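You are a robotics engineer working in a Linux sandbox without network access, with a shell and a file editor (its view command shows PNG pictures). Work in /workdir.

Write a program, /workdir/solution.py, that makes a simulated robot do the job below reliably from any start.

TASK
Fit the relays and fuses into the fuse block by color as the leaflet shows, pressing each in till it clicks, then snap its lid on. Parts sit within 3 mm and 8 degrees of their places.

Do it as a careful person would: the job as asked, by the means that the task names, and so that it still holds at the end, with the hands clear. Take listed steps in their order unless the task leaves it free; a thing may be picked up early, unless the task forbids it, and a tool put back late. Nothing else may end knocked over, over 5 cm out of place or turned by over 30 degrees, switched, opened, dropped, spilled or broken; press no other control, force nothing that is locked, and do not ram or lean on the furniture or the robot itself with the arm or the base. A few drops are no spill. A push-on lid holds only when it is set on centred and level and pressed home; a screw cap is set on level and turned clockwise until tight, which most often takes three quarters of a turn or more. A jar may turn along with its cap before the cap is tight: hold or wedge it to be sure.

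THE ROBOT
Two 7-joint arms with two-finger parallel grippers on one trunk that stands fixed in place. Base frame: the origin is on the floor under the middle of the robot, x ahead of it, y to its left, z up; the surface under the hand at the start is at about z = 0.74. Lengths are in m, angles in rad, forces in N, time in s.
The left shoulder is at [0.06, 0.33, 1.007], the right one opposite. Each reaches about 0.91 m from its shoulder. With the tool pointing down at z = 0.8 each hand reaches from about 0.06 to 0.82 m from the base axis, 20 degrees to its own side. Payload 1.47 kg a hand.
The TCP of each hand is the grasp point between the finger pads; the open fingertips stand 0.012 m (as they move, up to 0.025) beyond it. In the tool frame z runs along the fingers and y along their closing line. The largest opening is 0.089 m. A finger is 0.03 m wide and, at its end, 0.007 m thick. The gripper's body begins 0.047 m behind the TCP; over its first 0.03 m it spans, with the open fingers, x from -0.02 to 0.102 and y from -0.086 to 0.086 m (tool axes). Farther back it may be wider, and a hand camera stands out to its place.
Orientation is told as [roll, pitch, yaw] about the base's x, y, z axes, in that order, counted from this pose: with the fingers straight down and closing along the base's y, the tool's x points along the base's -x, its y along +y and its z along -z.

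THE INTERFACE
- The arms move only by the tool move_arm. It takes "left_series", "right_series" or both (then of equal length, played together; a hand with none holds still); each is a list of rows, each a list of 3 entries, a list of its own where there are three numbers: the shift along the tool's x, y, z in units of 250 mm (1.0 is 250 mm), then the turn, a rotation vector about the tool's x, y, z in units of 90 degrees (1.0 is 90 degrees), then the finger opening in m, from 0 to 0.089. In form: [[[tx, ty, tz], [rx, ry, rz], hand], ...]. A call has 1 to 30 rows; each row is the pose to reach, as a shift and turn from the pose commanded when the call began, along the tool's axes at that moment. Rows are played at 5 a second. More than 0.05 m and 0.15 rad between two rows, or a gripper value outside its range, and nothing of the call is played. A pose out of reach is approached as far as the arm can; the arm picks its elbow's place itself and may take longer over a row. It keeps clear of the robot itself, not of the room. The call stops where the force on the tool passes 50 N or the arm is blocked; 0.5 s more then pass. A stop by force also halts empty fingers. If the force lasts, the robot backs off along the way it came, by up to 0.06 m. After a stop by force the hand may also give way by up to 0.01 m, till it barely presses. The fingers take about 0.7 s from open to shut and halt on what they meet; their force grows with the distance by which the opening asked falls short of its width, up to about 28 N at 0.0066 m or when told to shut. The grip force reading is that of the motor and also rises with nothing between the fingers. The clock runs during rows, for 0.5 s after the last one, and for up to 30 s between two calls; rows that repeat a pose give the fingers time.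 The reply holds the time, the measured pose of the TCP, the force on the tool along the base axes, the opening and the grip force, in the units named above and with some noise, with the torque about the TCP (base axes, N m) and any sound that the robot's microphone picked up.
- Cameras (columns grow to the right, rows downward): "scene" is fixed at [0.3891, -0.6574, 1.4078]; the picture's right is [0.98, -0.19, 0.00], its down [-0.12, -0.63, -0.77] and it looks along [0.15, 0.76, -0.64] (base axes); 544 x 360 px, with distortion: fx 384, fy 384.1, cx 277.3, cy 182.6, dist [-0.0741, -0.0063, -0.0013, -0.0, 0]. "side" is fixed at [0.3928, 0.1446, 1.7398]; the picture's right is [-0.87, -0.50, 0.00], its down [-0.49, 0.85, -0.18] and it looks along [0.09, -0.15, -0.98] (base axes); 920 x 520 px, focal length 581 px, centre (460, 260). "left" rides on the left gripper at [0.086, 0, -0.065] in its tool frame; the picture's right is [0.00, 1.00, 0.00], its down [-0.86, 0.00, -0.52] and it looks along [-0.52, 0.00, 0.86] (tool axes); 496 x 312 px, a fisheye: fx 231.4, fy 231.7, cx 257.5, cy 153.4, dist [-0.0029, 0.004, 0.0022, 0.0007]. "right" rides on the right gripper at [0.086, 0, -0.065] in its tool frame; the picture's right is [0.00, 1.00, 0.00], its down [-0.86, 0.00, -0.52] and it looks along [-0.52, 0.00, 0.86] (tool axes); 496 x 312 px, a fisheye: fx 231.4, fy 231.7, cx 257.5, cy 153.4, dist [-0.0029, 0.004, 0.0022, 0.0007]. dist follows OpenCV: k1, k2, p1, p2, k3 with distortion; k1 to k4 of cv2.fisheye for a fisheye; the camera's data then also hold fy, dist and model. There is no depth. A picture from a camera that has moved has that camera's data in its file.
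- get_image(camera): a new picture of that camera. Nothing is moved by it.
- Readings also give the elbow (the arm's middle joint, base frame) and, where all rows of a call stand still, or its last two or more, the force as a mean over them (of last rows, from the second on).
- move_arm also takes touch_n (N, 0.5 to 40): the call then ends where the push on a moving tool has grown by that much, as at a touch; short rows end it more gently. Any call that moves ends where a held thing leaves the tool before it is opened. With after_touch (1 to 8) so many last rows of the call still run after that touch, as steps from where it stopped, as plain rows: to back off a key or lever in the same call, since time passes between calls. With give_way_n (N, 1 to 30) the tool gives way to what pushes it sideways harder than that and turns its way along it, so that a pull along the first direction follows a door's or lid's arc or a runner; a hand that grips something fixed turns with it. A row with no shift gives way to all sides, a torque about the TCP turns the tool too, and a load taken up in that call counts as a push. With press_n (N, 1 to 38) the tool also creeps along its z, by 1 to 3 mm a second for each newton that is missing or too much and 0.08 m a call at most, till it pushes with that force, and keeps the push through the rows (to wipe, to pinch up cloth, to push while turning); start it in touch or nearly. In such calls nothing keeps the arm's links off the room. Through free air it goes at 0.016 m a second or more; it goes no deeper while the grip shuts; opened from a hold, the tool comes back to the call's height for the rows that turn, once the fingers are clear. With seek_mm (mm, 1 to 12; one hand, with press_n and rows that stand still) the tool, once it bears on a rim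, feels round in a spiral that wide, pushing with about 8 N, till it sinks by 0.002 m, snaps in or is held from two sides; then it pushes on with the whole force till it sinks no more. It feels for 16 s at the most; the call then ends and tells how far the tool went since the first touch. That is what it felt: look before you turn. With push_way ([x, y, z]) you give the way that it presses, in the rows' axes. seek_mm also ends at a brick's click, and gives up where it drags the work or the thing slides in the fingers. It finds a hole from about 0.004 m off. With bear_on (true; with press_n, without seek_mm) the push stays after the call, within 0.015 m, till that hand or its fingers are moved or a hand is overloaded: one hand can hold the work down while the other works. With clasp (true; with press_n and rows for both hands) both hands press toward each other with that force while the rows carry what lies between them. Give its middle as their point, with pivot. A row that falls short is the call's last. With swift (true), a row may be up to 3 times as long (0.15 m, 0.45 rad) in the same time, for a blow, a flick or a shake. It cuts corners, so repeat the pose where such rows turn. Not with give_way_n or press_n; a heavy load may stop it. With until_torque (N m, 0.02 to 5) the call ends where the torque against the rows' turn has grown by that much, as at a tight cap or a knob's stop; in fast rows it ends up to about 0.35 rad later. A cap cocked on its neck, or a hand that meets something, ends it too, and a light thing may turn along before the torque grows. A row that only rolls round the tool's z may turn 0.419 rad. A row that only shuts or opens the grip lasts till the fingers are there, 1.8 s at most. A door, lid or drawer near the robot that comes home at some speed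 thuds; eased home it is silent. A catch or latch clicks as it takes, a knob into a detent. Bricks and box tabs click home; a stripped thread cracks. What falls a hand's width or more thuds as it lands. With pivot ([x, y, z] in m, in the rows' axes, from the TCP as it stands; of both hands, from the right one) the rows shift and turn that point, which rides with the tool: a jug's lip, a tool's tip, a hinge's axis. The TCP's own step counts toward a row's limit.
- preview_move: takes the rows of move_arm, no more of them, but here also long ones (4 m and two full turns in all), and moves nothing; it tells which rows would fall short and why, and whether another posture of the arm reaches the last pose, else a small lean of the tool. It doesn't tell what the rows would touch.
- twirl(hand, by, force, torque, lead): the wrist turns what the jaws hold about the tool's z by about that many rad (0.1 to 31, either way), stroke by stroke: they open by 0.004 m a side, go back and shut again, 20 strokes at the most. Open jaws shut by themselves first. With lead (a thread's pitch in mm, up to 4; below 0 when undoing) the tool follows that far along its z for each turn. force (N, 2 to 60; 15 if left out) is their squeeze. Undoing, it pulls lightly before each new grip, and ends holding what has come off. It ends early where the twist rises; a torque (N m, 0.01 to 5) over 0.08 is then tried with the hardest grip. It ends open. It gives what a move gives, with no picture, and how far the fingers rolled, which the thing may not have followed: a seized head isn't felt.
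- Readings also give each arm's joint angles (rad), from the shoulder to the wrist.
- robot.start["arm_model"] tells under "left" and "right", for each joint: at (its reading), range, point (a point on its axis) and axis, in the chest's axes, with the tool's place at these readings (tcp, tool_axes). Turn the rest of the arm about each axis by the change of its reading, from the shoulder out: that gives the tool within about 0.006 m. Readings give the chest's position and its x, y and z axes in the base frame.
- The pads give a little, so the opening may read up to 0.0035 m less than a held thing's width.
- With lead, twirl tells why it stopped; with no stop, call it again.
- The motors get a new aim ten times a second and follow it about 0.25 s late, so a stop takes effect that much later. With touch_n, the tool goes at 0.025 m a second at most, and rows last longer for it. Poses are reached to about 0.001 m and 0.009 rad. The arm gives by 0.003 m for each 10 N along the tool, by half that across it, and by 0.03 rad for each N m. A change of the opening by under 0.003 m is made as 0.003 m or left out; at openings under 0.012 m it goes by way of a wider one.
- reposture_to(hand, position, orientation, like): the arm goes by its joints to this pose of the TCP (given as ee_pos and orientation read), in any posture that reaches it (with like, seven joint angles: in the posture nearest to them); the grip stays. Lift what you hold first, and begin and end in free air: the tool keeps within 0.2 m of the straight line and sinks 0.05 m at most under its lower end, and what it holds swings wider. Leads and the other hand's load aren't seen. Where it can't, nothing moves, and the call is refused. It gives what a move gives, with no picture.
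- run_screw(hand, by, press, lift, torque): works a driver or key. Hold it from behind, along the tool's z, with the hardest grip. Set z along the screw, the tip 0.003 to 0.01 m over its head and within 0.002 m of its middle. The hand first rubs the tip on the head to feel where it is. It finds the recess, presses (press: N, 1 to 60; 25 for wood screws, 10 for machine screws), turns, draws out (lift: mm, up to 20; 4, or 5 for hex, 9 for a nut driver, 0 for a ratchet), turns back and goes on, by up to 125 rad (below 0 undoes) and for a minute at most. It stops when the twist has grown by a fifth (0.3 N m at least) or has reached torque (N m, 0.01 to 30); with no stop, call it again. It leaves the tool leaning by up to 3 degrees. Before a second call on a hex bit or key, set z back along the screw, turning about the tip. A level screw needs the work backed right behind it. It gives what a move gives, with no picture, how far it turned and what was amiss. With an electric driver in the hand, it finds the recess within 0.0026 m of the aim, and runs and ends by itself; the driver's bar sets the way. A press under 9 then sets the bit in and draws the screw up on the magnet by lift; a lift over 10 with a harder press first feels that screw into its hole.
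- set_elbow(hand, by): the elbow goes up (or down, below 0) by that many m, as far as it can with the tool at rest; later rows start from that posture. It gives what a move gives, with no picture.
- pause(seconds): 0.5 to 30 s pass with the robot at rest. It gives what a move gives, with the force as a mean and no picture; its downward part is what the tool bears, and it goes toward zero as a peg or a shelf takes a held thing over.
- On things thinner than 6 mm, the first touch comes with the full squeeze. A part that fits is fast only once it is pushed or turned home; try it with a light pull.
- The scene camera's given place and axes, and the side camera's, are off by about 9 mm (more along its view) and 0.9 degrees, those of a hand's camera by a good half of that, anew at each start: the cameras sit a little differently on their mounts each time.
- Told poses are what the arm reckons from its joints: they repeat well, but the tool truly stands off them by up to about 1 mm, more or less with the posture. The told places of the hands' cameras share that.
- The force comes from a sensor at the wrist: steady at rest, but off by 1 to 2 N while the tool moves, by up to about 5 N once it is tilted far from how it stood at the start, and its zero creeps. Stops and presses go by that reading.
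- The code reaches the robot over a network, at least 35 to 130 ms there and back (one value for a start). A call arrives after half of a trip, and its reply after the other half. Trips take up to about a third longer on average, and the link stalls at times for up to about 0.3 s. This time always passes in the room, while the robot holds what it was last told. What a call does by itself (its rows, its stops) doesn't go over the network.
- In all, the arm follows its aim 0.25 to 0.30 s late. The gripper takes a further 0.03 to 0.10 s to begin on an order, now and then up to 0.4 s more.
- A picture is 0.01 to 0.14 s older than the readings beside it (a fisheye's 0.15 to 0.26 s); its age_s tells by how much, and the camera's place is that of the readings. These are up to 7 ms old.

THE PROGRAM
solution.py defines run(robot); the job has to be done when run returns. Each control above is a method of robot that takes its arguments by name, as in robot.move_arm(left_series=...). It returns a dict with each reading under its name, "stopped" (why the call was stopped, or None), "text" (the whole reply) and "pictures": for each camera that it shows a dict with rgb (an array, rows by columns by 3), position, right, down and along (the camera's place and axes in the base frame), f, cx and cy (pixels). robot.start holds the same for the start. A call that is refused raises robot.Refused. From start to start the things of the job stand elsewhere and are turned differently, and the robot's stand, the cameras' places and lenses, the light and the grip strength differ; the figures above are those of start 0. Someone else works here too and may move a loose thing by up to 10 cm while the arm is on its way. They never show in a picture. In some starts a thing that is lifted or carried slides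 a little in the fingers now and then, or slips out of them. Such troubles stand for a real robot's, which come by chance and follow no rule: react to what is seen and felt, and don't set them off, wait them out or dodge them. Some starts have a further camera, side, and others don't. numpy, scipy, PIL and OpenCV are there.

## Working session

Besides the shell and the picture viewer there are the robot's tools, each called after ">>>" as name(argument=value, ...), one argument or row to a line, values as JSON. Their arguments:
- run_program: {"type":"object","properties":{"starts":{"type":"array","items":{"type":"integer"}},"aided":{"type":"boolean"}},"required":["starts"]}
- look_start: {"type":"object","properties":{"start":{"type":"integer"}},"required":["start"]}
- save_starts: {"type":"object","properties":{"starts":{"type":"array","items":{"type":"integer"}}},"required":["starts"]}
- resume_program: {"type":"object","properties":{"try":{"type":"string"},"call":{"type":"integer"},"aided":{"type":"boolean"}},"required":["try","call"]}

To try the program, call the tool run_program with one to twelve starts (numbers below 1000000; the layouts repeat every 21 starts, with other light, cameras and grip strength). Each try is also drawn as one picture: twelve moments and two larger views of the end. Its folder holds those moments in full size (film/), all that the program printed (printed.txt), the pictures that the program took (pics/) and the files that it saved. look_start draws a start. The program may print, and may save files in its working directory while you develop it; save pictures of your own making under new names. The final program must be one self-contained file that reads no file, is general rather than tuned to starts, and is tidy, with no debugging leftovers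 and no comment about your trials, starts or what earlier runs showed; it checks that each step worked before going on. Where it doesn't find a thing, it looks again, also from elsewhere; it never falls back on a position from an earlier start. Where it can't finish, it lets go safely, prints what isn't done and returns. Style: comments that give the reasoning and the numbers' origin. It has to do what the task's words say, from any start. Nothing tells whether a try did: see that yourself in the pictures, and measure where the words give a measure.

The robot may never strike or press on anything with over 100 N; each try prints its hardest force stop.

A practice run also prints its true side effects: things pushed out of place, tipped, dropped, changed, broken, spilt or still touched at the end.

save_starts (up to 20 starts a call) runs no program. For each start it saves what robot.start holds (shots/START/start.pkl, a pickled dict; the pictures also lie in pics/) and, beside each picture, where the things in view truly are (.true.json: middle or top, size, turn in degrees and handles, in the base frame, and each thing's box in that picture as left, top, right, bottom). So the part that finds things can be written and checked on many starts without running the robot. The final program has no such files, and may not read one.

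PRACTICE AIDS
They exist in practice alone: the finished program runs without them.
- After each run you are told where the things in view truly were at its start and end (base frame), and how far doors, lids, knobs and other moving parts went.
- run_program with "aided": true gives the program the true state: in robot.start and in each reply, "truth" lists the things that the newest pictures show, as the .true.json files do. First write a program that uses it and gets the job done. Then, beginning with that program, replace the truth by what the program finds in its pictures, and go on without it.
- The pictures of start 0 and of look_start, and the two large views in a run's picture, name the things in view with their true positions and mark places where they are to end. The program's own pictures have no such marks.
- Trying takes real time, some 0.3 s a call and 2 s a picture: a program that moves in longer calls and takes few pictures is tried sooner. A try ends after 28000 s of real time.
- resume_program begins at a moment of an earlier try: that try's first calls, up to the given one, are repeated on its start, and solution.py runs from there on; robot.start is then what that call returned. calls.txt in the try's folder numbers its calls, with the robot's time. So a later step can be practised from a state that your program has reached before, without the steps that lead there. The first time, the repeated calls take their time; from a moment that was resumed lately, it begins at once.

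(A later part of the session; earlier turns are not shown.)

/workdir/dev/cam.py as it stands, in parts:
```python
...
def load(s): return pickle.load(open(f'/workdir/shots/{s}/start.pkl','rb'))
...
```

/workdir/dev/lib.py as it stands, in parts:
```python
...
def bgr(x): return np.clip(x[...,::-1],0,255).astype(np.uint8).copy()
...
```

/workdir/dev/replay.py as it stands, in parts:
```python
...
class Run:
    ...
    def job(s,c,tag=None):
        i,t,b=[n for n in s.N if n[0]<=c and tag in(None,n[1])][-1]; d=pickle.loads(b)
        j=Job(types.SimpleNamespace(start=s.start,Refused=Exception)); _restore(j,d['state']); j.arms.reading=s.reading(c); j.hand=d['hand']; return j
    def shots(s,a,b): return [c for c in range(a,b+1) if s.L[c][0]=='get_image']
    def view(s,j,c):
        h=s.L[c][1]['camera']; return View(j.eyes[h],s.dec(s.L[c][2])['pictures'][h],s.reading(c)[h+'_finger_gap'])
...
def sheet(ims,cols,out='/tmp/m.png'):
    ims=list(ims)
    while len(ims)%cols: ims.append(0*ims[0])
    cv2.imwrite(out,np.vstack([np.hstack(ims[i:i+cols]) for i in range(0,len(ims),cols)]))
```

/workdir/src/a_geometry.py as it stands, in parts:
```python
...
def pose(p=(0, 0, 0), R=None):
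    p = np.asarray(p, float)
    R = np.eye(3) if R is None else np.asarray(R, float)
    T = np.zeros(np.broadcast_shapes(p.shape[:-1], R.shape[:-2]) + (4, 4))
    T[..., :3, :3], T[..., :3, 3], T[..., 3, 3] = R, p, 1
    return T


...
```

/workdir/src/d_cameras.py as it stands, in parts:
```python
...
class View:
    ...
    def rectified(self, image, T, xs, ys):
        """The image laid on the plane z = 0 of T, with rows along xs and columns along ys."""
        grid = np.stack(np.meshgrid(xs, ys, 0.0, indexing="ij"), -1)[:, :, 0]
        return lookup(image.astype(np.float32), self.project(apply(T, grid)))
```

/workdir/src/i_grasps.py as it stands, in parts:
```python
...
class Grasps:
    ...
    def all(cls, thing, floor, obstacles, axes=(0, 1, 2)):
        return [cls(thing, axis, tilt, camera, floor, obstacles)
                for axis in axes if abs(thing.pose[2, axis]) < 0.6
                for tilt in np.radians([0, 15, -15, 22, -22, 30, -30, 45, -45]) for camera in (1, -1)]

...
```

>>> run_program(
  starts=[144,145,146,147,148,149,150,151],
)

```text
start 144: the program ran to its end; ended at 1278 s after 790 calls; force stops 0; side effects: none; picture: runs/042_start144/film.png
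truly, at the start (base frame, m): red fuse middle [0.632, 0.244, 0.744], turned -86.0 degrees; yellow fuse middle [0.555, 0.216, 0.748], turned 27.0 degrees; blue fuse middle [0.681, 0.353, 0.744], turned -28.0 degrees; green fuse middle [0.572, 0.353, 0.744], turned 7.0 degrees; brown fuse middle [0.427, 0.211, 0.744], turned 33.0 degrees; orange fuse middle [0.593, 0.285, 0.762], turned 0.0 degrees; white fuse middle [0.739, 0.346, 0.744], turned -94.0 degrees; black relay middle [0.598, -0.075, 0.754], turned 45.0 degrees; grey relay middle [0.535, -0.125, 0.764], turned 0.0 degrees; black relay middle [0.396, -0.065, 0.754], turned -54.0 degrees; purple relay middle [0.716, -0.207, 0.748], turned 67.0 degrees; teal relay middle [0.593, -0.125, 0.764], turned 0.0 degrees; fuse block lid middle [0.684, 0.086, 0.767], turned -86.0 degrees; spacer sleeve middle [0.503, -0.34, 0.751], turned -90.0 degrees; carbon drag washer middle [0.58, -0.343, 0.761], turned -90.0 degrees; decoy wing middle [0.466, 0.65, 0.759], turned 180.0 degrees
truly, at the end (base frame, m): red fuse middle [0.511, 0.164, 0.775], turned 90.0 degrees; yellow fuse middle [0.511, 0.136, 0.775], turned -90.0 degrees; blue fuse middle [0.511, 0.108, 0.775], turned 90.0 degrees; brown fuse middle [0.511, 0.052, 0.776], turned 90.0 degrees; orange fuse middle [0.511, 0.024, 0.775], turned 90.0 degrees; white fuse middle [0.511, -0.004, 0.775], turned 90.0 degrees; black relay middle [0.565, 0.07, 0.777], turned 90.0 degrees; grey relay middle [0.565, 0.116, 0.777], turned -90.0 degrees; black relay middle [0.565, 0.162, 0.777], turned -90.0 degrees; purple relay middle [0.565, 0.028, 0.777], turned -90.0 degrees; teal relay middle [0.565, -0.008, 0.777], turned 90.0 degrees; fuse block lid middle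 [0.54, 0.08, 0.791], turned -90.0 degrees; main gear middle [0.503, -0.415, 0.744], turned -90.0 degrees; spacer sleeve middle [0.503, -0.34, 0.751], turned -90.0 degrees; steel drag washer middle [0.58, -0.407, 0.761], turned -90.0 degrees; decoy wing middle [0.466, 0.65, 0.759], turned 180.0 degrees
All parts are fitted and the lid is snapped on.

start 145: the program ran to its end; ended at 1429 s after 888 calls; force stops 0; side effects: none; picture: runs/042_start145/film.png
truly, at the start (base frame, m): red fuse middle [0.664, 0.056, 0.744], turned -179.0 degrees; yellow fuse middle [0.525, 0.303, 0.744], turned 5.0 degrees; blue fuse middle [0.663, 0.287, 0.744], turned 41.0 degrees; green fuse middle [0.634, 0.184, 0.744], turned 111.0 degrees; brown fuse middle [0.42, 0.131, 0.744], turned -48.0 degrees; orange fuse middle [0.643, 0.235, 0.762], turned 0.0 degrees; white fuse middle [0.753, 0.181, 0.744], turned 50.0 degrees; black relay middle [0.613, -0.231, 0.754], turned 154.0 degrees; grey relay middle [0.479, -0.03, 0.754], turned 56.0 degrees; black relay middle [0.415, -0.107, 0.754], turned 127.0 degrees; purple relay middle [0.77, -0.133, 0.748], turned -46.0 degrees; teal relay middle [0.657, -0.103, 0.748], turned 1.0 degrees; fuse block lid middle [0.754, 0.027, 0.767], turned -89.0 degrees; spacer sleeve middle [0.553, -0.39, 0.751], turned -90.0 degrees; carbon drag washer middle [0.63, -0.393, 0.761], turned -90.0 degrees; main gear middle [0.553, -0.465, 0.744], turned -90.0 degrees
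truly, at the end (base frame, m): red fuse middle [0.561, 0.114, 0.775], turned -90.0 degrees; yellow fuse middle [0.561, 0.086, 0.775], turned 90.0 degrees; blue fuse middle [0.561, 0.058, 0.775], turned 90.0 degrees; green fuse middle [0.561, 0.03, 0.775], turned -90.0 degrees; brown fuse middle [0.561, 0.002, 0.775], turned 90.0 degrees; orange fuse middle [0.561, -0.026, 0.775], turned 90.0 degrees; white fuse middle [0.561, -0.054, 0.775], turned -90.0 degrees; black relay middle [0.615, 0.02, 0.777], turned -90.0 degrees; grey relay middle [0.615, 0.066, 0.777], turned -90.0 degrees; black relay middle [0.615, 0.112, 0.777], turned -90.0 degrees; purple relay middle [0.615, -0.022, 0.777], turned -90.0 degrees; teal relay middle [0.615, -0.058, 0.777], turned -90.0 degrees; fuse block lid middle [0.59, 0.03, 0.791], turned -90.0 degrees; main gear middle [0.553, -0.465, 0.744], turned -90.0 degrees; spacer sleeve middle [0.553, -0.39, 0.751], turned -90.0 degrees; decoy wing middle [0.516, 0.6, 0.759], turned -180.0 degrees
red part: it slipped out of the left hand
brown part: it slipped out of the left hand
All parts are fitted and the lid is snapped on.

start 146: the program ran to its end; ended at 1334 s after 835 calls; force stops 0; side effects: none; picture: runs/042_start146/film.png
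truly, at the start (base frame, m): red fuse middle [0.668, 0.245, 0.744], turned 97.0 degrees; yellow fuse middle [0.523, 0.119, 0.748], turned 90.0 degrees; blue fuse middle [0.652, 0.107, 0.744], turned 40.0 degrees; green fuse middle [0.551, 0.142, 0.744], turned 154.0 degrees; brown fuse middle [0.349, 0.053, 0.744], turned 153.0 degrees; orange fuse middle [0.565, 0.235, 0.744], turned -14.0 degrees; white fuse middle [0.722, 0.113, 0.744], turned -39.0 degrees; black relay middle [0.622, -0.353, 0.754], turned 176.0 degrees; grey relay middle [0.535, -0.225, 0.764], turned 0.0 degrees; black relay middle [0.565, -0.283, 0.754], turned 0.0 degrees; purple relay middle [0.704, -0.343, 0.748], turned -164.0 degrees; teal relay middle [0.6, -0.164, 0.748], turned 23.0 degrees; fuse block lid middle [0.706, -0.057, 0.767], turned -86.0 degrees; spacer sleeve middle [0.503, -0.44, 0.751], turned -90.0 degrees; carbon drag washer middle [0.58, -0.443, 0.761], turned -90.0 degrees; knurled handle nut middle [0.658, -0.435, 0.746], turned -90.0 degrees
truly, at the end (base frame, m): red fuse middle [0.511, 0.064, 0.776], turned 90.0 degrees; yellow fuse middle [0.511, 0.036, 0.775], turned 90.0 degrees; blue fuse middle [0.511, 0.008, 0.775], turned 90.0 degrees; green fuse middle [0.511, -0.02, 0.775], turned -90.0 degrees; brown fuse middle [0.511, -0.048, 0.775], turned 90.0 degrees; orange fuse middle [0.511, -0.076, 0.775], turned -90.0 degrees; white fuse middle [0.511, -0.104, 0.775], turned 90.0 degrees; black relay middle [0.565, -0.03, 0.777], turned -90.0 degrees; grey relay middle [0.565, 0.016, 0.777], turned -90.0 degrees; black relay middle [0.565, 0.062, 0.777], turned -90.0 degrees; purple relay middle [0.565, -0.072, 0.777], turned -90.0 degrees; teal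 relay middle [0.565, -0.108, 0.777], turned -90.0 degrees; fuse block lid middle [0.54, -0.02, 0.791], turned -90.0 degrees; decoy wing middle [0.466, 0.55, 0.759], turned -180.0 degrees; spacer sleeve middle [0.503, -0.44, 0.751], turned -90.0 degrees; main gear middle [0.503, -0.515, 0.744], turned -90.0 degrees
All parts are fitted and the lid is snapped on.

start 147: the program ran to its end; ended at 1567 s after 946 calls; force stops 0; side effects: none; picture: runs/042_start147/film.png
truly, at the start (base frame, m): red fuse middle [0.633, 0.235, 0.762], turned 0.0 degrees; yellow fuse middle [0.455, 0.097, 0.744], turned 133.0 degrees; blue fuse middle [0.647, 0.313, 0.744], turned 99.0 degrees; green fuse middle [0.553, 0.235, 0.762], turned 0.0 degrees; brown fuse middle [0.332, 0.065, 0.744], turned 141.0 degrees; orange fuse middle [0.611, 0.163, 0.744], turned 48.0 degrees; white fuse middle [0.728, 0.181, 0.744], turned -176.0 degrees; black relay middle [0.672, -0.282, 0.754], turned -45.0 degrees; grey relay middle [0.577, -0.293, 0.754], turned -8.0 degrees; black relay middle [0.506, -0.249, 0.754], turned -10.0 degrees; purple relay middle [0.735, -0.245, 0.748], turned 6.0 degrees; teal relay middle [0.449, -0.034, 0.748], turned -111.0 degrees; fuse block lid middle [0.7, 0.03, 0.767], turned -90.0 degrees; decoy battery middle [0.713, 0.521, 0.757], turned 0.0 degrees; decoy wing middle [0.466, 0.6, 0.759], turned -180.0 degrees; spacer sleeve middle [0.503, -0.39, 0.751], turned -90.0 degrees
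truly, at the end (base frame, m): red fuse middle [0.511, 0.114, 0.775], turned -90.0 degrees; blue fuse middle [0.511, 0.058, 0.775], turned 90.0 degrees; green fuse middle [0.511, 0.03, 0.775], turned -90.0 degrees; orange fuse middle [0.511, -0.026, 0.775], turned -90.0 degrees; white fuse middle [0.511, -0.054, 0.775], turned 89.0 degrees; black relay middle [0.565, 0.02, 0.777], turned -90.0 degrees; grey relay middle [0.565, 0.066, 0.777], turned -90.0 degrees; black relay middle [0.565, 0.112, 0.777], turned -90.0 degrees; purple relay middle [0.565, -0.022, 0.777], turned -90.0 degrees; fuse block lid middle [0.54, 0.03, 0.791], turned -90.0 degrees; main gear middle [0.503, -0.465, 0.744], turned -90.0 degrees; spacer sleeve middle [0.503, -0.39, 0.751], turned -90.0 degrees; decoy wing middle [0.466, 0.6, 0.759], turned -180.0 degrees; steel drag washer middle [0.58, -0.457, 0.761], turned -90.0 degrees; carbon drag washer middle [0.58, -0.393, 0.761], turned -90.0 degrees; star drag middle [0.658, -0.465, 0.744], turned -90.0 degrees
teal part: it slipped out of the left hand
green part: it slipped out of the left hand
red part: it slipped out of the left hand
orange part: it sits askew in the left hand
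orange part: the left hand was stopped on its way: stopped in row 1 (left hand): the held thing left the tool; the commanded pose is now the measured one
brown part: it slipped out of the right hand
All parts are fitted and the lid is snapped on.

start 148: the program ran to its end; ended at 1424 s after 890 calls; force stops 0; side effects: none; picture: runs/042_start148/film.png
truly, at the start (base frame, m): red fuse middle [0.697, 0.196, 0.744], turned 168.0 degrees; yellow fuse middle [0.404, 0.098, 0.744], turned 19.0 degrees; blue fuse middle [0.755, 0.189, 0.744], turned 65.0 degrees; green fuse middle [0.524, 0.164, 0.748], turned 151.0 degrees; brown fuse middle [0.312, 0.131, 0.744], turned -169.0 degrees; orange fuse middle [0.613, 0.127, 0.744], turned -62.0 degrees; white fuse middle [0.639, 0.188, 0.744], turned -102.0 degrees; black relay middle [0.612, -0.275, 0.754], turned 87.0 degrees; grey relay middle [0.47, -0.249, 0.754], turned -162.0 degrees; black relay middle [0.343, -0.165, 0.754], turned 43.0 degrees; purple relay middle [0.757, -0.263, 0.748], turned 2.0 degrees; teal relay middle [0.633, -0.211, 0.748], turned 6.0 degrees; fuse block lid middle [0.7, 0.03, 0.767], turned -90.0 degrees; spacer sleeve middle [0.503, -0.39, 0.751], turned -90.0 degrees; carbon drag washer middle [0.58, -0.393, 0.761], turned -90.0 degrees
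truly, at the end (base frame, m): red fuse middle [0.511, 0.114, 0.775], turned 90.0 degrees; yellow fuse middle [0.511, 0.086, 0.775], turned 90.0 degrees; blue fuse middle [0.511, 0.058, 0.775], turned -90.0 degrees; green fuse middle [0.511, 0.03, 0.775], turned -90.0 degrees; brown fuse middle [0.511, 0.002, 0.775], turned 90.0 degrees; orange fuse middle [0.511, -0.026, 0.775], turned -90.0 degrees; white fuse middle [0.511, -0.054, 0.775], turned 90.0 degrees; black relay middle [0.565, 0.02, 0.777], turned -90.0 degrees; black relay middle [0.565, 0.112, 0.777], turned -89.0 degrees; purple relay middle [0.565, -0.022, 0.777], turned 90.0 degrees; teal relay middle [0.565, -0.058, 0.777], turned 90.0 degrees; fuse block lid middle [0.54, 0.03, 0.791], turned -90.0 degrees; spacer sleeve middle [0.503, -0.39, 0.751], turned -90.0 degrees; main gear middle [0.503, -0.465, 0.744], turned -90.0 degrees; decoy wing middle [0.466, 0.6, 0.759], turned -180.0 degrees; steel drag washer middle [0.58, -0.457, 0.761], turned -90.0 degrees
All parts are fitted and the lid is snapped on.

start 149: the program ran to its end; ended at 1761 s after 1065 calls; force stops 0; side effects: none; picture: runs/042_start149/film.png
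truly, at the start (base frame, m): red fuse middle [0.617, 0.141, 0.744], turned 133.0 degrees; yellow fuse middle [0.412, 0.053, 0.744], turned -37.0 degrees; blue fuse middle [0.775, 0.206, 0.744], turned 141.0 degrees; green fuse middle [0.533, 0.136, 0.744], turned -98.0 degrees; brown fuse middle [0.319, 0.049, 0.744], turned -61.0 degrees; orange fuse middle [0.594, 0.119, 0.744], turned -141.0 degrees; white fuse middle [0.726, 0.142, 0.744], turned 175.0 degrees; black relay middle [0.622, -0.174, 0.754], turned 130.0 degrees; grey relay middle [0.482, -0.295, 0.754], turned 172.0 degrees; black relay middle [0.413, -0.175, 0.754], turned -85.0 degrees; purple relay middle [0.727, -0.166, 0.748], turned -64.0 degrees; teal relay middle [0.472, -0.173, 0.748], turned 146.0 degrees; fuse block lid middle [0.7, -0.02, 0.767], turned -90.0 degrees; spacer sleeve middle [0.503, -0.44, 0.751], turned -90.0 degrees; carbon drag washer middle [0.58, -0.443, 0.761], turned -90.0 degrees
truly, at the end (base frame, m): red fuse middle [0.511, 0.064, 0.775], turned 90.0 degrees; yellow fuse middle [0.511, 0.036, 0.775], turned 90.0 degrees; blue fuse middle [0.511, 0.008, 0.775], turned 90.0 degrees; green fuse middle [0.511, -0.02, 0.775], turned 90.0 degrees; brown fuse middle [0.511, -0.048, 0.775], turned 90.0 degrees; orange fuse middle [0.511, -0.076, 0.775], turned -90.0 degrees; white fuse middle [0.511, -0.104, 0.776], turned 90.0 degrees; black relay middle [0.565, -0.03, 0.777], turned -90.0 degrees; grey relay middle [0.565, 0.016, 0.777], turned -90.0 degrees; black relay middle [0.565, 0.062, 0.777], turned 90.0 degrees; purple relay middle [0.565, -0.072, 0.777], turned -90.0 degrees; teal relay middle [0.565, -0.108, 0.777], turned -90.0 degrees; fuse block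 lid middle [0.54, -0.02, 0.791], turned -90.0 degrees; decoy wing middle [0.466, 0.55, 0.759], turned -180.0 degrees; spacer sleeve middle [0.503, -0.44, 0.751], turned -90.0 degrees; main gear middle [0.503, -0.515, 0.744], turned -90.0 degrees
black part: it does not go into its socket
white part: it slipped out of the right hand
All parts are fitted and the lid is snapped on.

start 150: the program ran to its end; ended at 1454 s after 877 calls; force stops 0; side effects: none; picture: runs/042_start150/film.png
truly, at the start (base frame, m): red fuse middle [0.52, 0.206, 0.744], turned 139.0 degrees; yellow fuse middle [0.341, 0.034, 0.744], turned -171.0 degrees; blue fuse middle [0.727, 0.082, 0.744], turned 8.0 degrees; green fuse middle [0.486, 0.091, 0.744], turned 171.0 degrees; brown fuse middle [0.425, -0.085, 0.744], turned -41.0 degrees; orange fuse middle [0.604, 0.082, 0.744], turned -134.0 degrees; white fuse middle [0.676, 0.179, 0.744], turned -79.0 degrees; black relay middle [0.597, -0.357, 0.754], turned -100.0 degrees; grey relay middle [0.568, -0.233, 0.754], turned -43.0 degrees; black relay middle [0.369, -0.234, 0.754], turned 75.0 degrees; purple relay middle [0.665, -0.351, 0.748], turned -29.0 degrees; teal relay middle [0.654, -0.238, 0.748], turned -2.0 degrees; fuse block lid middle [0.68, -0.08, 0.767], turned -85.0 degrees
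truly, at the end (base frame, m): red fuse middle [0.511, 0.014, 0.775], turned -90.0 degrees; yellow fuse middle [0.511, -0.014, 0.775], turned 90.0 degrees; blue fuse middle [0.511, -0.042, 0.775], turned 90.0 degrees; green fuse middle [0.511, -0.07, 0.775], turned 90.0 degrees; brown fuse middle [0.511, -0.098, 0.775], turned -90.0 degrees; orange fuse middle [0.511, -0.126, 0.776], turned -90.0 degrees; white fuse middle [0.511, -0.154, 0.775], turned 90.0 degrees; black relay middle [0.565, -0.08, 0.777], turned -90.0 degrees; grey relay middle [0.565, -0.034, 0.777], turned -90.0 degrees; black relay middle [0.565, 0.012, 0.777], turned -90.0 degrees; purple relay middle [0.565, -0.122, 0.777], turned -90.0 degrees; teal relay middle [0.565, -0.158, 0.777], turned 90.0 degrees; fuse block lid middle [0.54, -0.07, 0.791], turned -90.0 degrees; decoy wing middle [0.466, 0.5, 0.759], turned 180.0 degrees; spacer sleeve middle [0.503, -0.49, 0.751], turned -90.0 degrees; main gear middle [0.503, -0.565, 0.744], turned -90.0 degrees
blue part: the fingers got no proper hold
All parts are fitted and the lid is snapped on.

start 151: the program ran to its end; ended at 4749 s after 2557 calls; force stops 0; side effects: big relay2 is still touched; picture: runs/042_start151/film.png
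truly, at the start (base frame, m): red fuse middle [0.63, 0.291, 0.744], turned 102.0 degrees; yellow fuse middle [0.373, 0.077, 0.744], turned 13.0 degrees; blue fuse middle [0.744, 0.226, 0.744], turned 82.0 degrees; green fuse middle [0.544, 0.16, 0.751], turned 99.0 degrees; brown fuse middle [0.403, 0.133, 0.744], turned 100.0 degrees; orange fuse middle [0.596, 0.179, 0.744], turned 50.0 degrees; white fuse middle [0.707, 0.295, 0.744], turned 82.0 degrees; black relay middle [0.666, -0.22, 0.754], turned 160.0 degrees; grey relay middle [0.614, -0.29, 0.754], turned -126.0 degrees; black relay middle [0.418, -0.216, 0.754], turned 34.0 degrees; purple relay middle [0.809, -0.228, 0.748], turned -82.0 degrees; teal relay middle [0.683, -0.107, 0.748], turned -7.0 degrees; fuse block lid middle [0.698, 0.048, 0.767], turned -88.0 degrees; spacer sleeve middle [0.503, -0.39, 0.751], turned -90.0 degrees; carbon drag washer middle [0.58, -0.393, 0.761], turned -90.0 degrees; decoy wing middle [0.466, 0.6, 0.759], turned 180.0 degrees
truly, at the end (base frame, m): red fuse middle [0.511, 0.114, 0.775], turned 90.0 degrees; yellow fuse middle [0.511, 0.086, 0.775], turned 90.0 degrees; blue fuse middle [0.511, 0.058, 0.775], turned -90.0 degrees; green fuse middle [0.511, 0.03, 0.776], turned -90.0 degrees; brown fuse middle [0.511, 0.002, 0.775], turned 90.0 degrees; orange fuse middle [0.511, -0.026, 0.775], turned -90.0 degrees; white fuse middle [0.511, -0.054, 0.775], turned 90.0 degrees; black relay middle [0.565, 0.02, 0.777], turned -90.0 degrees; grey relay middle [0.171, 0.024, 0.749], turned 90.0 degrees; black relay middle [0.565, 0.112, 0.777], turned 90.0 degrees; purple relay middle [0.565, -0.022, 0.777], turned -90.0 degrees; teal relay middle [0.565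, -0.058, 0.777], turned -90.0 degrees; fuse block lid middle [0.713, 0.075, 0.767], turned -87.0 degrees; main gear middle [0.503, -0.465, 0.744], turned -90.0 degrees; spacer sleeve middle [0.503, -0.39, 0.751], turned -90.0 degrees; decoy wing middle [0.466, 0.6, 0.759], turned 180.0 degrees
grey part: it slipped out of the right hand
grey part: it is nowhere to be seen
grey part: it is nowhere to be seen
grey part: it is nowhere to be seen
grey part: it is nowhere to be seen
grey part: it is nowhere to be seen
grey part: it is nowhere to be seen
grey part: it is nowhere to be seen
black part: it slipped out of the right hand
black part: it slipped out of the left hand
black part: the fingers got no proper hold
teal part: it slipped out of the right hand
blue part: the left hand was stopped on its way: stopped in row 12 (left hand): the held thing left the tool; the commanded pose is now the measured one
brown part: it slipped out of the left hand
grey part: it is nowhere to be seen
grey part: it is nowhere to be seen
grey part: it is nowhere to be seen
grey part: it is nowhere to be seen
Not done: the grey part is not fitted; the lid is not on
```

View /workdir/runs/042_start151/film.png

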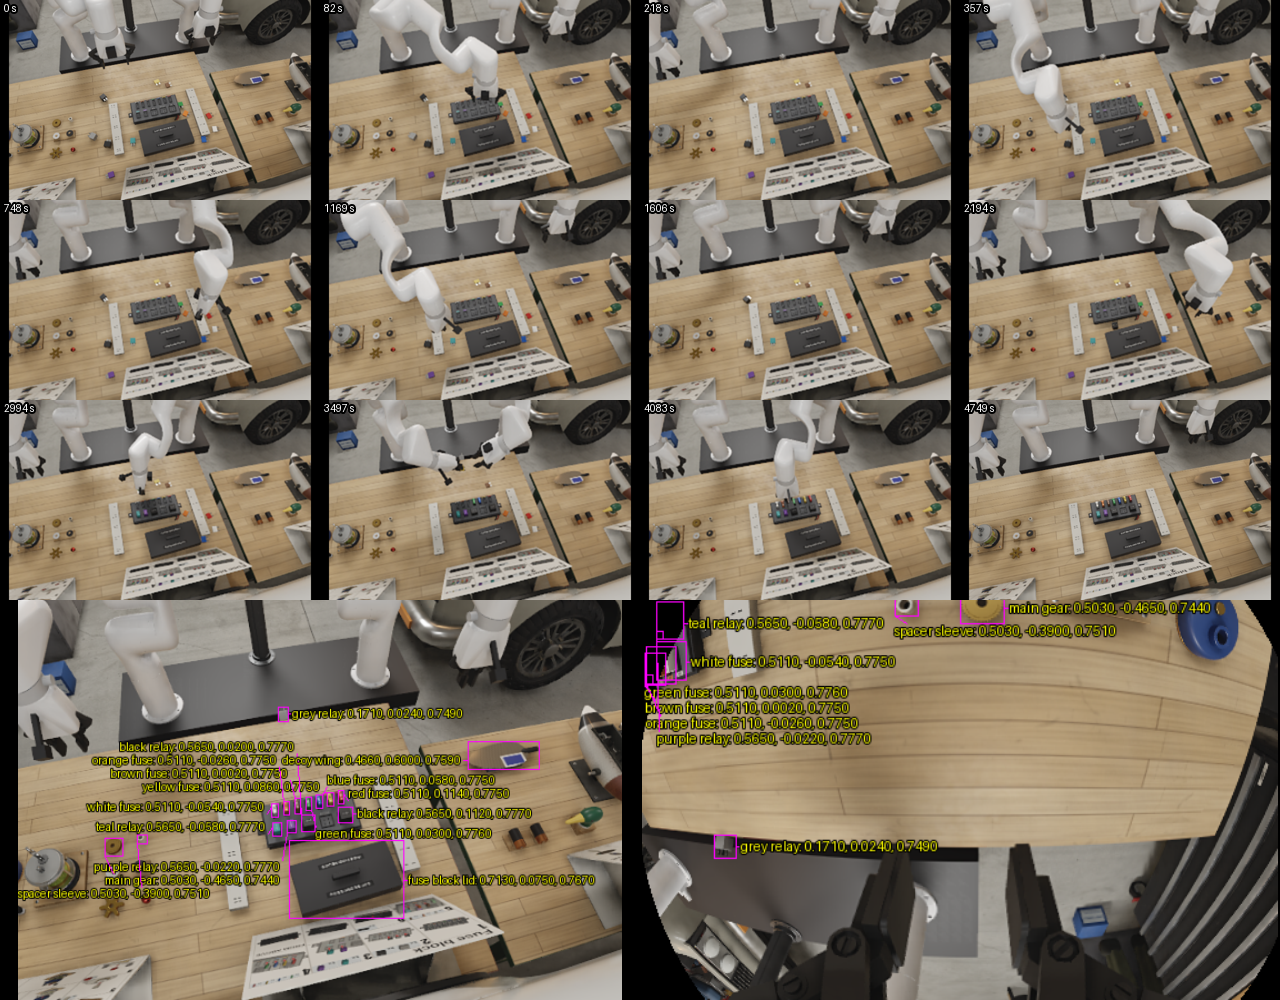

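```bash
cd /workdir; cat > dev/contact.py <<'E'
import cv2,glob,numpy as np,sys
f=sorted(glob.glob(f'/workdir/runs/{sys.argv[1]}/pics/*.png'),key=lambda f:int(f.split('/')[-1].split('_')[0]))
n=int(sys.argv[3])
f=[x for x in f if int(x.split('/')[-1].split('_')[0])>=int(sys.argv[2])][:n]
ims=[]
for x in f:
    im=cv2.resize(cv2.imread(x),(496,312)); cv2.putText(im,x.split('/')[-1],(5,20),0,0.6,(0,255,255),2); ims.append(im)
while len(ims)%4: ims.append(0*ims[0])
cv2.imwrite('/tmp/m.png',np.vstack([np.hstack(ims[i:i+4]) for i in range(0,len(ims),4)]))
E
python dev/contact.py 042_start151 112 16; sed -n 95,135p runs/042_start151/calls.txt | tr '\n' ';'
```

```text
95 137.3 s move_arm;96 137.4 s get_image;97 172.0 s move_arm;98 174.8 s move_arm;99 176.2 s set_elbow;100 177.1 s move_arm;101 177.1 s get_image;102 178.3 s move_arm;103 179.4 s move_arm;104 180.4 s move_arm;105 183.8 s move_arm;106 184.8 s move_arm;107 185.9 s move_arm;108 186.9 s move_arm;109 188.4 s move_arm;110 190.6 s move_arm;111 193.4 s move_arm;112 194.7 s move_arm;113 199.3 s move_arm;114 201.6 s move_arm;115 202.4 s move_arm;116 202.5 s get_image;117 206.0 s move_arm;118 206.8 s move_arm;119 206.9 s get_image;120 210.4 s move_arm;121 211.2 s move_arm;122 211.3 s get_image;123 217.7 s move_arm;124 219.1 s set_elbow;125 223.6 s move_arm;126 224.4 s move_arm;127 224.5 s get_image;128 227.1 s move_arm;129 228.0 s move_arm;130 228.1 s get_image;131 231.5 s move_arm;132 232.3 s move_arm;133 232.4 s get_image;134 235.9 s move_arm;135 237.3 s set_elbow;
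```

View /tmp/m.png

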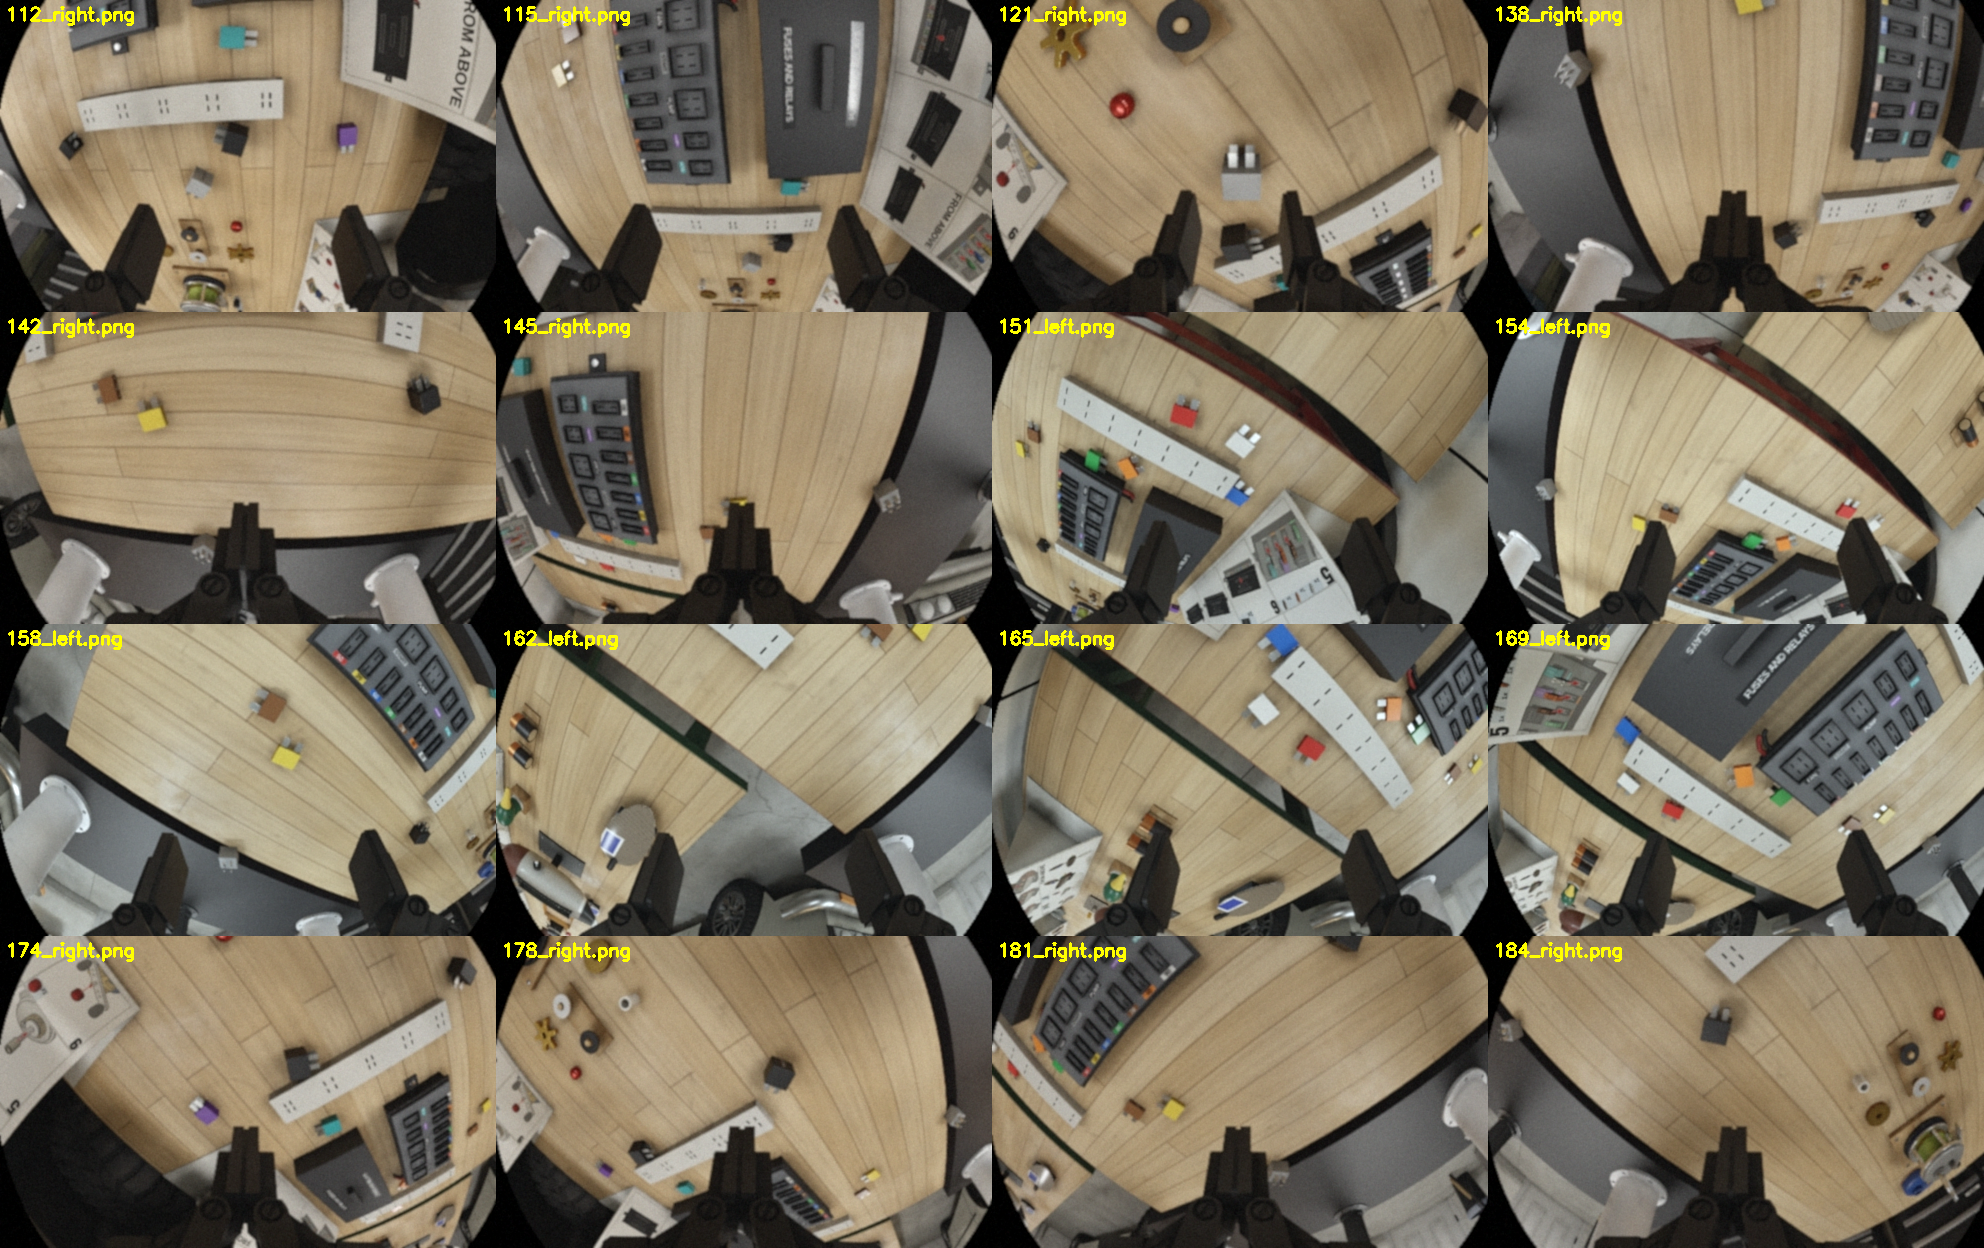

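```bash
cd /workdir/dev; export OMP_NUM_THREADS=1; cat > t_drops.py <<'E'
import glob,pickle,numpy as np,sys
np.set_printoptions(precision=3,suppress=True,linewidth=170)
for d in sorted(sum([glob.glob('/workdir/runs/'+a) for a in sys.argv[1:]],[])):
    try: L=pickle.load(open(d+'/log.pkl','rb'))
    except Exception: continue
    R=[(c,k,x) for c,(n,k,x) in enumerate(L) if isinstance(x,dict) and 'left_ee_pos' in x and 'truth' in x]
    last={}
    for i in range(len(R)-3):
        c,k,x=R[i]
        for q in x['truth']:
            if not q['name'].endswith(('fuse','relay')) or q['centre'][2]<0.79: continue
            p=np.array(q['centre']); h=min(('left','right'),key=lambda h:np.linalg.norm(x[h+'_ee_pos']-p))
            y=R[i+1][2]; z=R[i+3][2]
            cand=[np.array(u['centre']) for u in y['truth'] if u['name']==q['name']]
            if any(min(np.linalg.norm(y[g+'_ee_pos']-u) for g in('left','right'))<0.05 for u in cand): continue
            old=[np.array(u['centre']) for u in x['truth'] if u['name']==q['name'] and u is not q]
            end=[u for u in z['truth'] if u['name']==q['name'] and all(np.linalg.norm(u['centre']-o)>0.01 for o in old)]
            if np.linalg.norm(x[h+'_ee_pos']-p)>0.05: continue
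            print(d[-12:],c,q['name'][:12].ljust(12),h[0],p,'->hand',np.array(y[h+'_ee_pos']),'S' if y['stopped'] else ' ','end',[(np.array(u['centre']),u['tilt']) for u in end][:1] and (np.array(end[0]['centre']).tolist(),end[0]['tilt']))
E
python t_drops.py '03[1-9]*' '04[01]*'
```

```text
/032_start30 180 black relay  r [ 0.43  -0.013  0.823] ->hand [ 0.412 -0.007  0.843] S end ([0.391, -0.005, 0.758], 180)
/032_start30 388 purple relay r [ 0.733 -0.169  0.816] ->hand [ 0.635 -0.164  0.836] S end ([0.715, -0.17, 0.758], 0)
/032_start47 116 grey relay   r [ 0.535 -0.275  0.826] ->hand [ 0.566 -0.035  0.856] S end ([0.56, 0.015, 0.79], 127)
/034_start30 161 grey relay   l [0.566 0.016 0.823] ->hand [0.36  0.016 0.885] S end ([0.269, 0.037, 0.754], 90)
/034_start30 357 teal relay   r [ 0.661 -0.308  0.816] ->hand [ 0.384 -0.056  0.866] S end ([0.377, -0.078, 0.751], 90)
/034_start30 638 blue fuse    l [0.731 0.141 0.813] ->hand [0.658 0.112 0.841] S end ([0.701, 0.138, 0.744], 90)
/034_start58 155 black relay  r [ 0.447 -0.047  0.822] ->hand [ 0.404 -0.027  0.864] S end ([0.351, 0.172, 0.758], 180)
/034_start61 219 black relay  r [ 0.486 -0.115  0.836] ->hand [ 0.469 -0.096  0.873] S end ([0.479, 0.055, 0.754], 90)
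037_start116 611 white fuse   l [0.659 0.129 0.813] ->hand [0.452 0.048 0.865] S end ([0.473, 0.012, 0.748], 101)
037_start117 298 teal relay   l [ 0.373 -0.004  0.839] ->hand [0.405 0.03  0.87 ] S end ([0.326, 0.001, 0.748], 90)
037_start118 296 teal relay   r [ 0.65  -0.115  0.816] ->hand [ 0.586 -0.078  0.837] S end []
037_start118 527 blue fuse    l [0.561 0.169 0.83 ] ->hand [0.447 0.065 0.868] S end ([0.446, 0.042, 0.744], 90)
037_start119 171 black relay  r [ 0.416 -0.055  0.836] ->hand [ 0.41  -0.033  0.86 ] S end ([0.461, 0.072, 0.754], 90)
037_start119 590 yellow fuse  l [0.416 0.061 0.848] ->hand [0.411 0.044 0.868] S end ([0.431, 0.054, 0.744], 90)
037_start119 613 yellow fuse  l [0.432 0.054 0.813] ->hand [0.415 0.047 0.845] S end ([0.414, 0.017, 0.744], 90)
038_start117 267 orange fuse  r [0.405 0.007 0.864] ->hand [ 0.539 -0.11   0.861] S end ([0.425, -0.116, 0.744], 90)
040_start121 551 yellow fuse  l [0.592 0.377 0.813] ->hand [0.517 0.271 0.836] S end ([0.563, 0.362, 0.744], 90)
040_start121 828 brown fuse   l [0.396 0.008 0.812] ->hand [0.406 0.012 0.848] S end ([0.409, -0.012, 0.744], 90)
040_start129 600 yellow fuse  l [0.341 0.035 0.813] ->hand [0.335 0.033 0.843] S end ([0.328, 0.004, 0.744], 90)
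040_start130 168 black relay  r [ 0.418 -0.216  0.822] ->hand [ 0.403 -0.151  0.845] S end ([0.418, -0.088, 0.754], 90)
040_start130 190 black relay  r [ 0.418 -0.087  0.823] ->hand [ 0.418 -0.075  0.841] S end ([0.462, -0.09, 0.754], 90)
040_start130 795 orange fuse  l [ 0.355 -0.007  0.865] ->hand [ 0.507 -0.026  0.856] S end ([0.404, 0.018, 0.744], 90)
040_start131 230 teal relay   r [ 0.599 -0.222  0.816] ->hand [0.363 0.006 0.838] S end ([0.338, -0.032, 0.748], 90)
040_start131 408 green fuse   r [0.355 0.008 0.863] ->hand [ 0.484 -0.06   0.86 ] S end ([0.377, -0.086, 0.744], 90)
040_start131 819 brown fuse   l [ 0.353 -0.006  0.864] ->hand [ 0.478 -0.074  0.86 ] S end ([0.407, -0.025, 0.744], 90)
040_start133 210 black relay  r [ 0.597 -0.411  0.823] ->hand [ 0.537 -0.294  0.838] S end ([0.592, -0.373, 0.754], 90)
041_start141 249 black relay  l [ 0.404 -0.01   0.823] ->hand [0.396 0.003 0.848] S end ([0.378, -0.098, 0.754], 90)
041_start141 371 teal relay   l [ 0.405 -0.015  0.816] ->hand [ 0.397 -0.016  0.841] S end ([0.373, -0.062, 0.748], 90)
041_start141 856 brown fuse   r [ 0.46  -0.151  0.813] ->hand [ 0.442 -0.123  0.843] S end ([0.419, -0.111, 0.744], 90)
041_start142 183 black relay  l [ 0.404 -0.008  0.863] ->hand [0.471 0.059 0.879] S end ([0.383, 0.023, 0.754], 90)
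```

```bash
cd /workdir/dev; export OMP_NUM_THREADS=1; cat ../src/d_cameras.py; sed -n 60,140p ../src/a_geometry.py; python - <<'E'
from replay import *
out=[]
for name in ('041_start143','041_start141'):
    r=Run(name); c=r.N[0][0]; j=r.job(c)
    print(j.block[:3,3],j.table.board)
    for k in r.shots(1,c):
        v=r.view(j,k)
        if v.pose[0,3]<j.block[0,3]-0.05 and v.pose[0,2]<-0.3:
            xs,ys=np.arange(-0.15,0.3,0.001),np.arange(-0.5,0.5,0.001)
            im=bgr(v.rectified(v.rgb,pose([0,0,0.73]),xs,ys))
            if im.shape[0]!=len(xs): im=im.transpose(1,0,2).copy()
            for x in (-0.1,0,0.1,0.2): cv2.line(im,(0,int((x+0.15)*1000)),(999,int((x+0.15)*1000)),(0,255,0),1)
            for y in np.arange(-0.4,0.5,0.1): cv2.line(im,(int((y+.5)*1000),0),(int((y+.5)*1000),449),(0,255,0),1)
            out.append(im)
sheet(out,2)
E
```

```text
# ---------------------------------------------------------------- the hand cameras

def told_pose(picture):
    return pose(picture["position"], np.stack([picture[k] for k in ("right", "down", "along")], 1))


def blurred(image, sigma):
    return cv2.GaussianBlur(np.asarray(image, np.float32), (0, 0), sigma)


def lookup(image, pixels):
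    """Interpolates an image at any array of pixel positions; outside it gives 0."""
    flat = pixels.reshape(-1, 2).astype(np.float32)
    n = len(flat)
    flat = np.vstack([flat, np.zeros((1024 - n % 1024, 2), np.float32)]).reshape(-1, 1024, 2)
    values = cv2.remap(image, flat, None, cv2.INTER_LINEAR)
    return values.reshape((-1,) + image.shape[2:])[:n].reshape(pixels.shape[:-1] + image.shape[2:])


class Eye:
    """A hand's fisheye camera: its lens, its told mount and the error found in that mount."""

    def __init__(self, picture, tool):
        self.focal = np.array([picture["f"], picture["fy"]])
        self.centre = np.array([picture["cx"], picture["cy"]])
        self.dist = np.r_[picture["dist"][::-1], 1]
        self.told_mount = inv(tool) @ told_pose(picture)
        self.error, self.wood = np.zeros(6), WOOD
        rows, columns = picture["rgb"].shape[:2]
        offset = np.stack(np.meshgrid(np.arange(columns), np.arange(rows)), -1) - self.centre
        angles = np.linspace(0, 1.5, 300)
        angle = np.interp(np.linalg.norm(offset / self.focal, axis=-1), angles * self.bent(angles), angles)
        self.rays = np.dstack([unit(offset / self.focal) * np.sin(angle)[..., None], np.cos(angle)])
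        # The lens lights a circle about as wide as the picture.
        self.lit = np.linalg.norm(offset, axis=-1) < 0.485 * columns

    @property
    def mount(self):
        return stepped(self.told_mount, self.error)

    def bent(self, angle):
        return np.polyval(self.dist, angle * angle)

    def project(self, points):
        off_axis = np.hypot(points[..., 0], points[..., 1]) + 1e-9
        angle = np.arctan2(off_axis, points[..., 2])
        return points[..., :2] * (angle * self.bent(angle) / off_axis)[..., None] * self.focal + self.centre


class View:
    """A picture, with where it was taken from."""

    def __init__(self, eye, picture, gap):
        self.eye, self.gap, self.told = eye, gap, told_pose(picture)
        self.rgb = picture["rgb"]

    @property
    def pose(self):
        return stepped(self.told, self.eye.error)

    @property
    def tool(self):
        return self.told @ inv(self.eye.told_mount)

    def free(self):
        """The pixels that the lens lights and the fingers don't hide."""
        mount = self.eye.mount
        fingers = first_hit(mount[:3, 3], self.eye.rays[::2, ::2] @ mount[:3, :3].T,
                            grown(hand_boxes(self.gap)[:7], 2 * MM))[1] >= 0
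        return self.eye.lit & ~self.full_size(fingers)

    def full_size(self, half):
        return half.repeat(2, 0).repeat(2, 1)[:self.rgb.shape[0], :self.rgb.shape[1]]

    def project(self, points):
        T = self.pose
        return self.eye.project((points - T[:3, 3]) @ T[:3, :3])

    def rectified(self, image, T, xs, ys):
        """The image laid on the plane z = 0 of T, with rows along xs and columns along ys."""
        grid = np.stack(np.meshgrid(xs, ys, 0.0, indexing="ij"), -1)[:, :, 0]
        return lookup(image.astype(np.float32), self.project(apply(T, grid)))
    return points @ np.swapaxes(T[..., :3, :3], -1, -2) + T[..., None, :3, 3]


def moved(T, shift):
    """T shifted along the base's axes."""
    return pose(shift) @ T


def stepped(T, step):
    """T shifted and turned along its own axes by six numbers."""
    step = np.asarray(step, float)
    return T @ pose(step[..., :3], turn(step[..., 3:]))


def apart(A, B):
    """Distance and angle between two poses."""
    return (np.linalg.norm(A[:3, 3] - B[:3, 3]),
            Rotation.from_matrix(A[:3, :3].T @ B[:3, :3]).magnitude())


def wrapped(angle):
    return (angle + np.pi) % (2 * np.pi) - np.pi


def box(x, y, z):
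    """A box (pose, half sizes) from its ranges in mm."""
    span = np.sort(np.array([x, y, z], float), 1) * MM
    return pose(span.mean(1)), (span[:, 1] - span[:, 0]) / 2


def placed(T, boxes):
    return [(T @ B, half) for B, half in boxes]


def grown(boxes, by):
    return [(B, half + by) for B, half in boxes]


CORNERS = np.array(list(itertools.product((-1, 1), repeat=3)), float)


def corners(b):
    return apply(b[0], CORNERS * b[1])


def gaps(A, B):
    """Clearance between each box of A and each of B (below 0: they overlap).

    It is the widest gap along the 15 separating axes, which never overstates the distance.
    The poses of A may be stacks.
    """
    Ta, Tb = np.stack([T for T, _ in A], -3)[..., :, None, :, :], np.stack([T for T, _ in B])
    ha, hb = np.stack([h for _, h in A])[:, None], np.stack([h for _, h in B])
    back = np.swapaxes(Ta[..., :3, :3], -1, -2)
    R = back @ Tb[:, :3, :3]
    t = (back @ (Tb[:, :3, 3] - Ta[..., :3, 3])[..., None])[..., 0]
    S = np.abs(R)
    best = np.maximum((np.abs(t) - ha - (S * hb[:, None]).sum(-1)).max(-1),
                      (np.abs((t[..., None] * R).sum(-2)) - hb - (S * ha[..., None]).sum(-2)).max(-1))
    for i, j in itertools.product(range(3), repeat=2):
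        k, l, m, n = (i + 1) % 3, (i + 2) % 3, (j + 1) % 3, (j + 2) % 3
        gap = (np.abs(t[..., l] * R[..., k, j] - t[..., k] * R[..., l, j])
               - ha[..., k] * S[..., l, j] - ha[..., l] * S[..., k, j]
               - hb[..., m] * S[..., i, n] - hb[..., n] * S[..., i, m])
        length = np.sqrt(np.maximum(1 - R[..., i, j] ** 2, 0))
        best = np.maximum(best, np.where(length > 0.01, gap / np.maximum(length, 0.01), -1))
    return best


def first_hit(origin, rays, boxes):
    """For each ray: how many of its lengths away it first meets a box, and which (-1: none)."""
    reach, which = np.full(rays.shape[:-1], np.inf), np.full(rays.shape[:-1], -1)
    for k, (T, half) in enumerate(boxes):
        o, d = (origin - T[:3, 3]) @ T[:3, :3], rays @ T[:3, :3]
        d = np.where(np.abs(d) < 1e-9, 1e-9, d)
        mid, span = -o / d, half / np.abs(d)
        near, far = (mid - span).max(-1), (mid + span).min(-1)
        hit = (near < far) & (near > 0) & (near < reach)
        reach, which = np.where(hit, near, reach), np.where(hit, k, which)
    return reach, which

[ 0.5399 -0.02    0.7701] (array([[ 1.    , -0.0014,  0.    ,  0.5701],
       [ 0.0014,  1.    ,  0.    , -0.11  ],
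       [ 0.    ,  0.    ,  1.    ,  0.7201],
       [ 0.    ,  0.    ,  0.    ,  1.    ]]), array([0.386, 0.412, 0.02 ]))
[ 0.5899 -0.1193  0.771 ] (array([[ 0.9999, -0.0137,  0.    ,  0.6186],
       [ 0.0137,  0.9999,  0.    , -0.2027],
       [ 0.    ,  0.    ,  1.    ,  0.721 ],
       [ 0.    ,  0.    ,  0.    ,  1.    ]]), array([0.3852, 0.4209, 0.02  ]))
```

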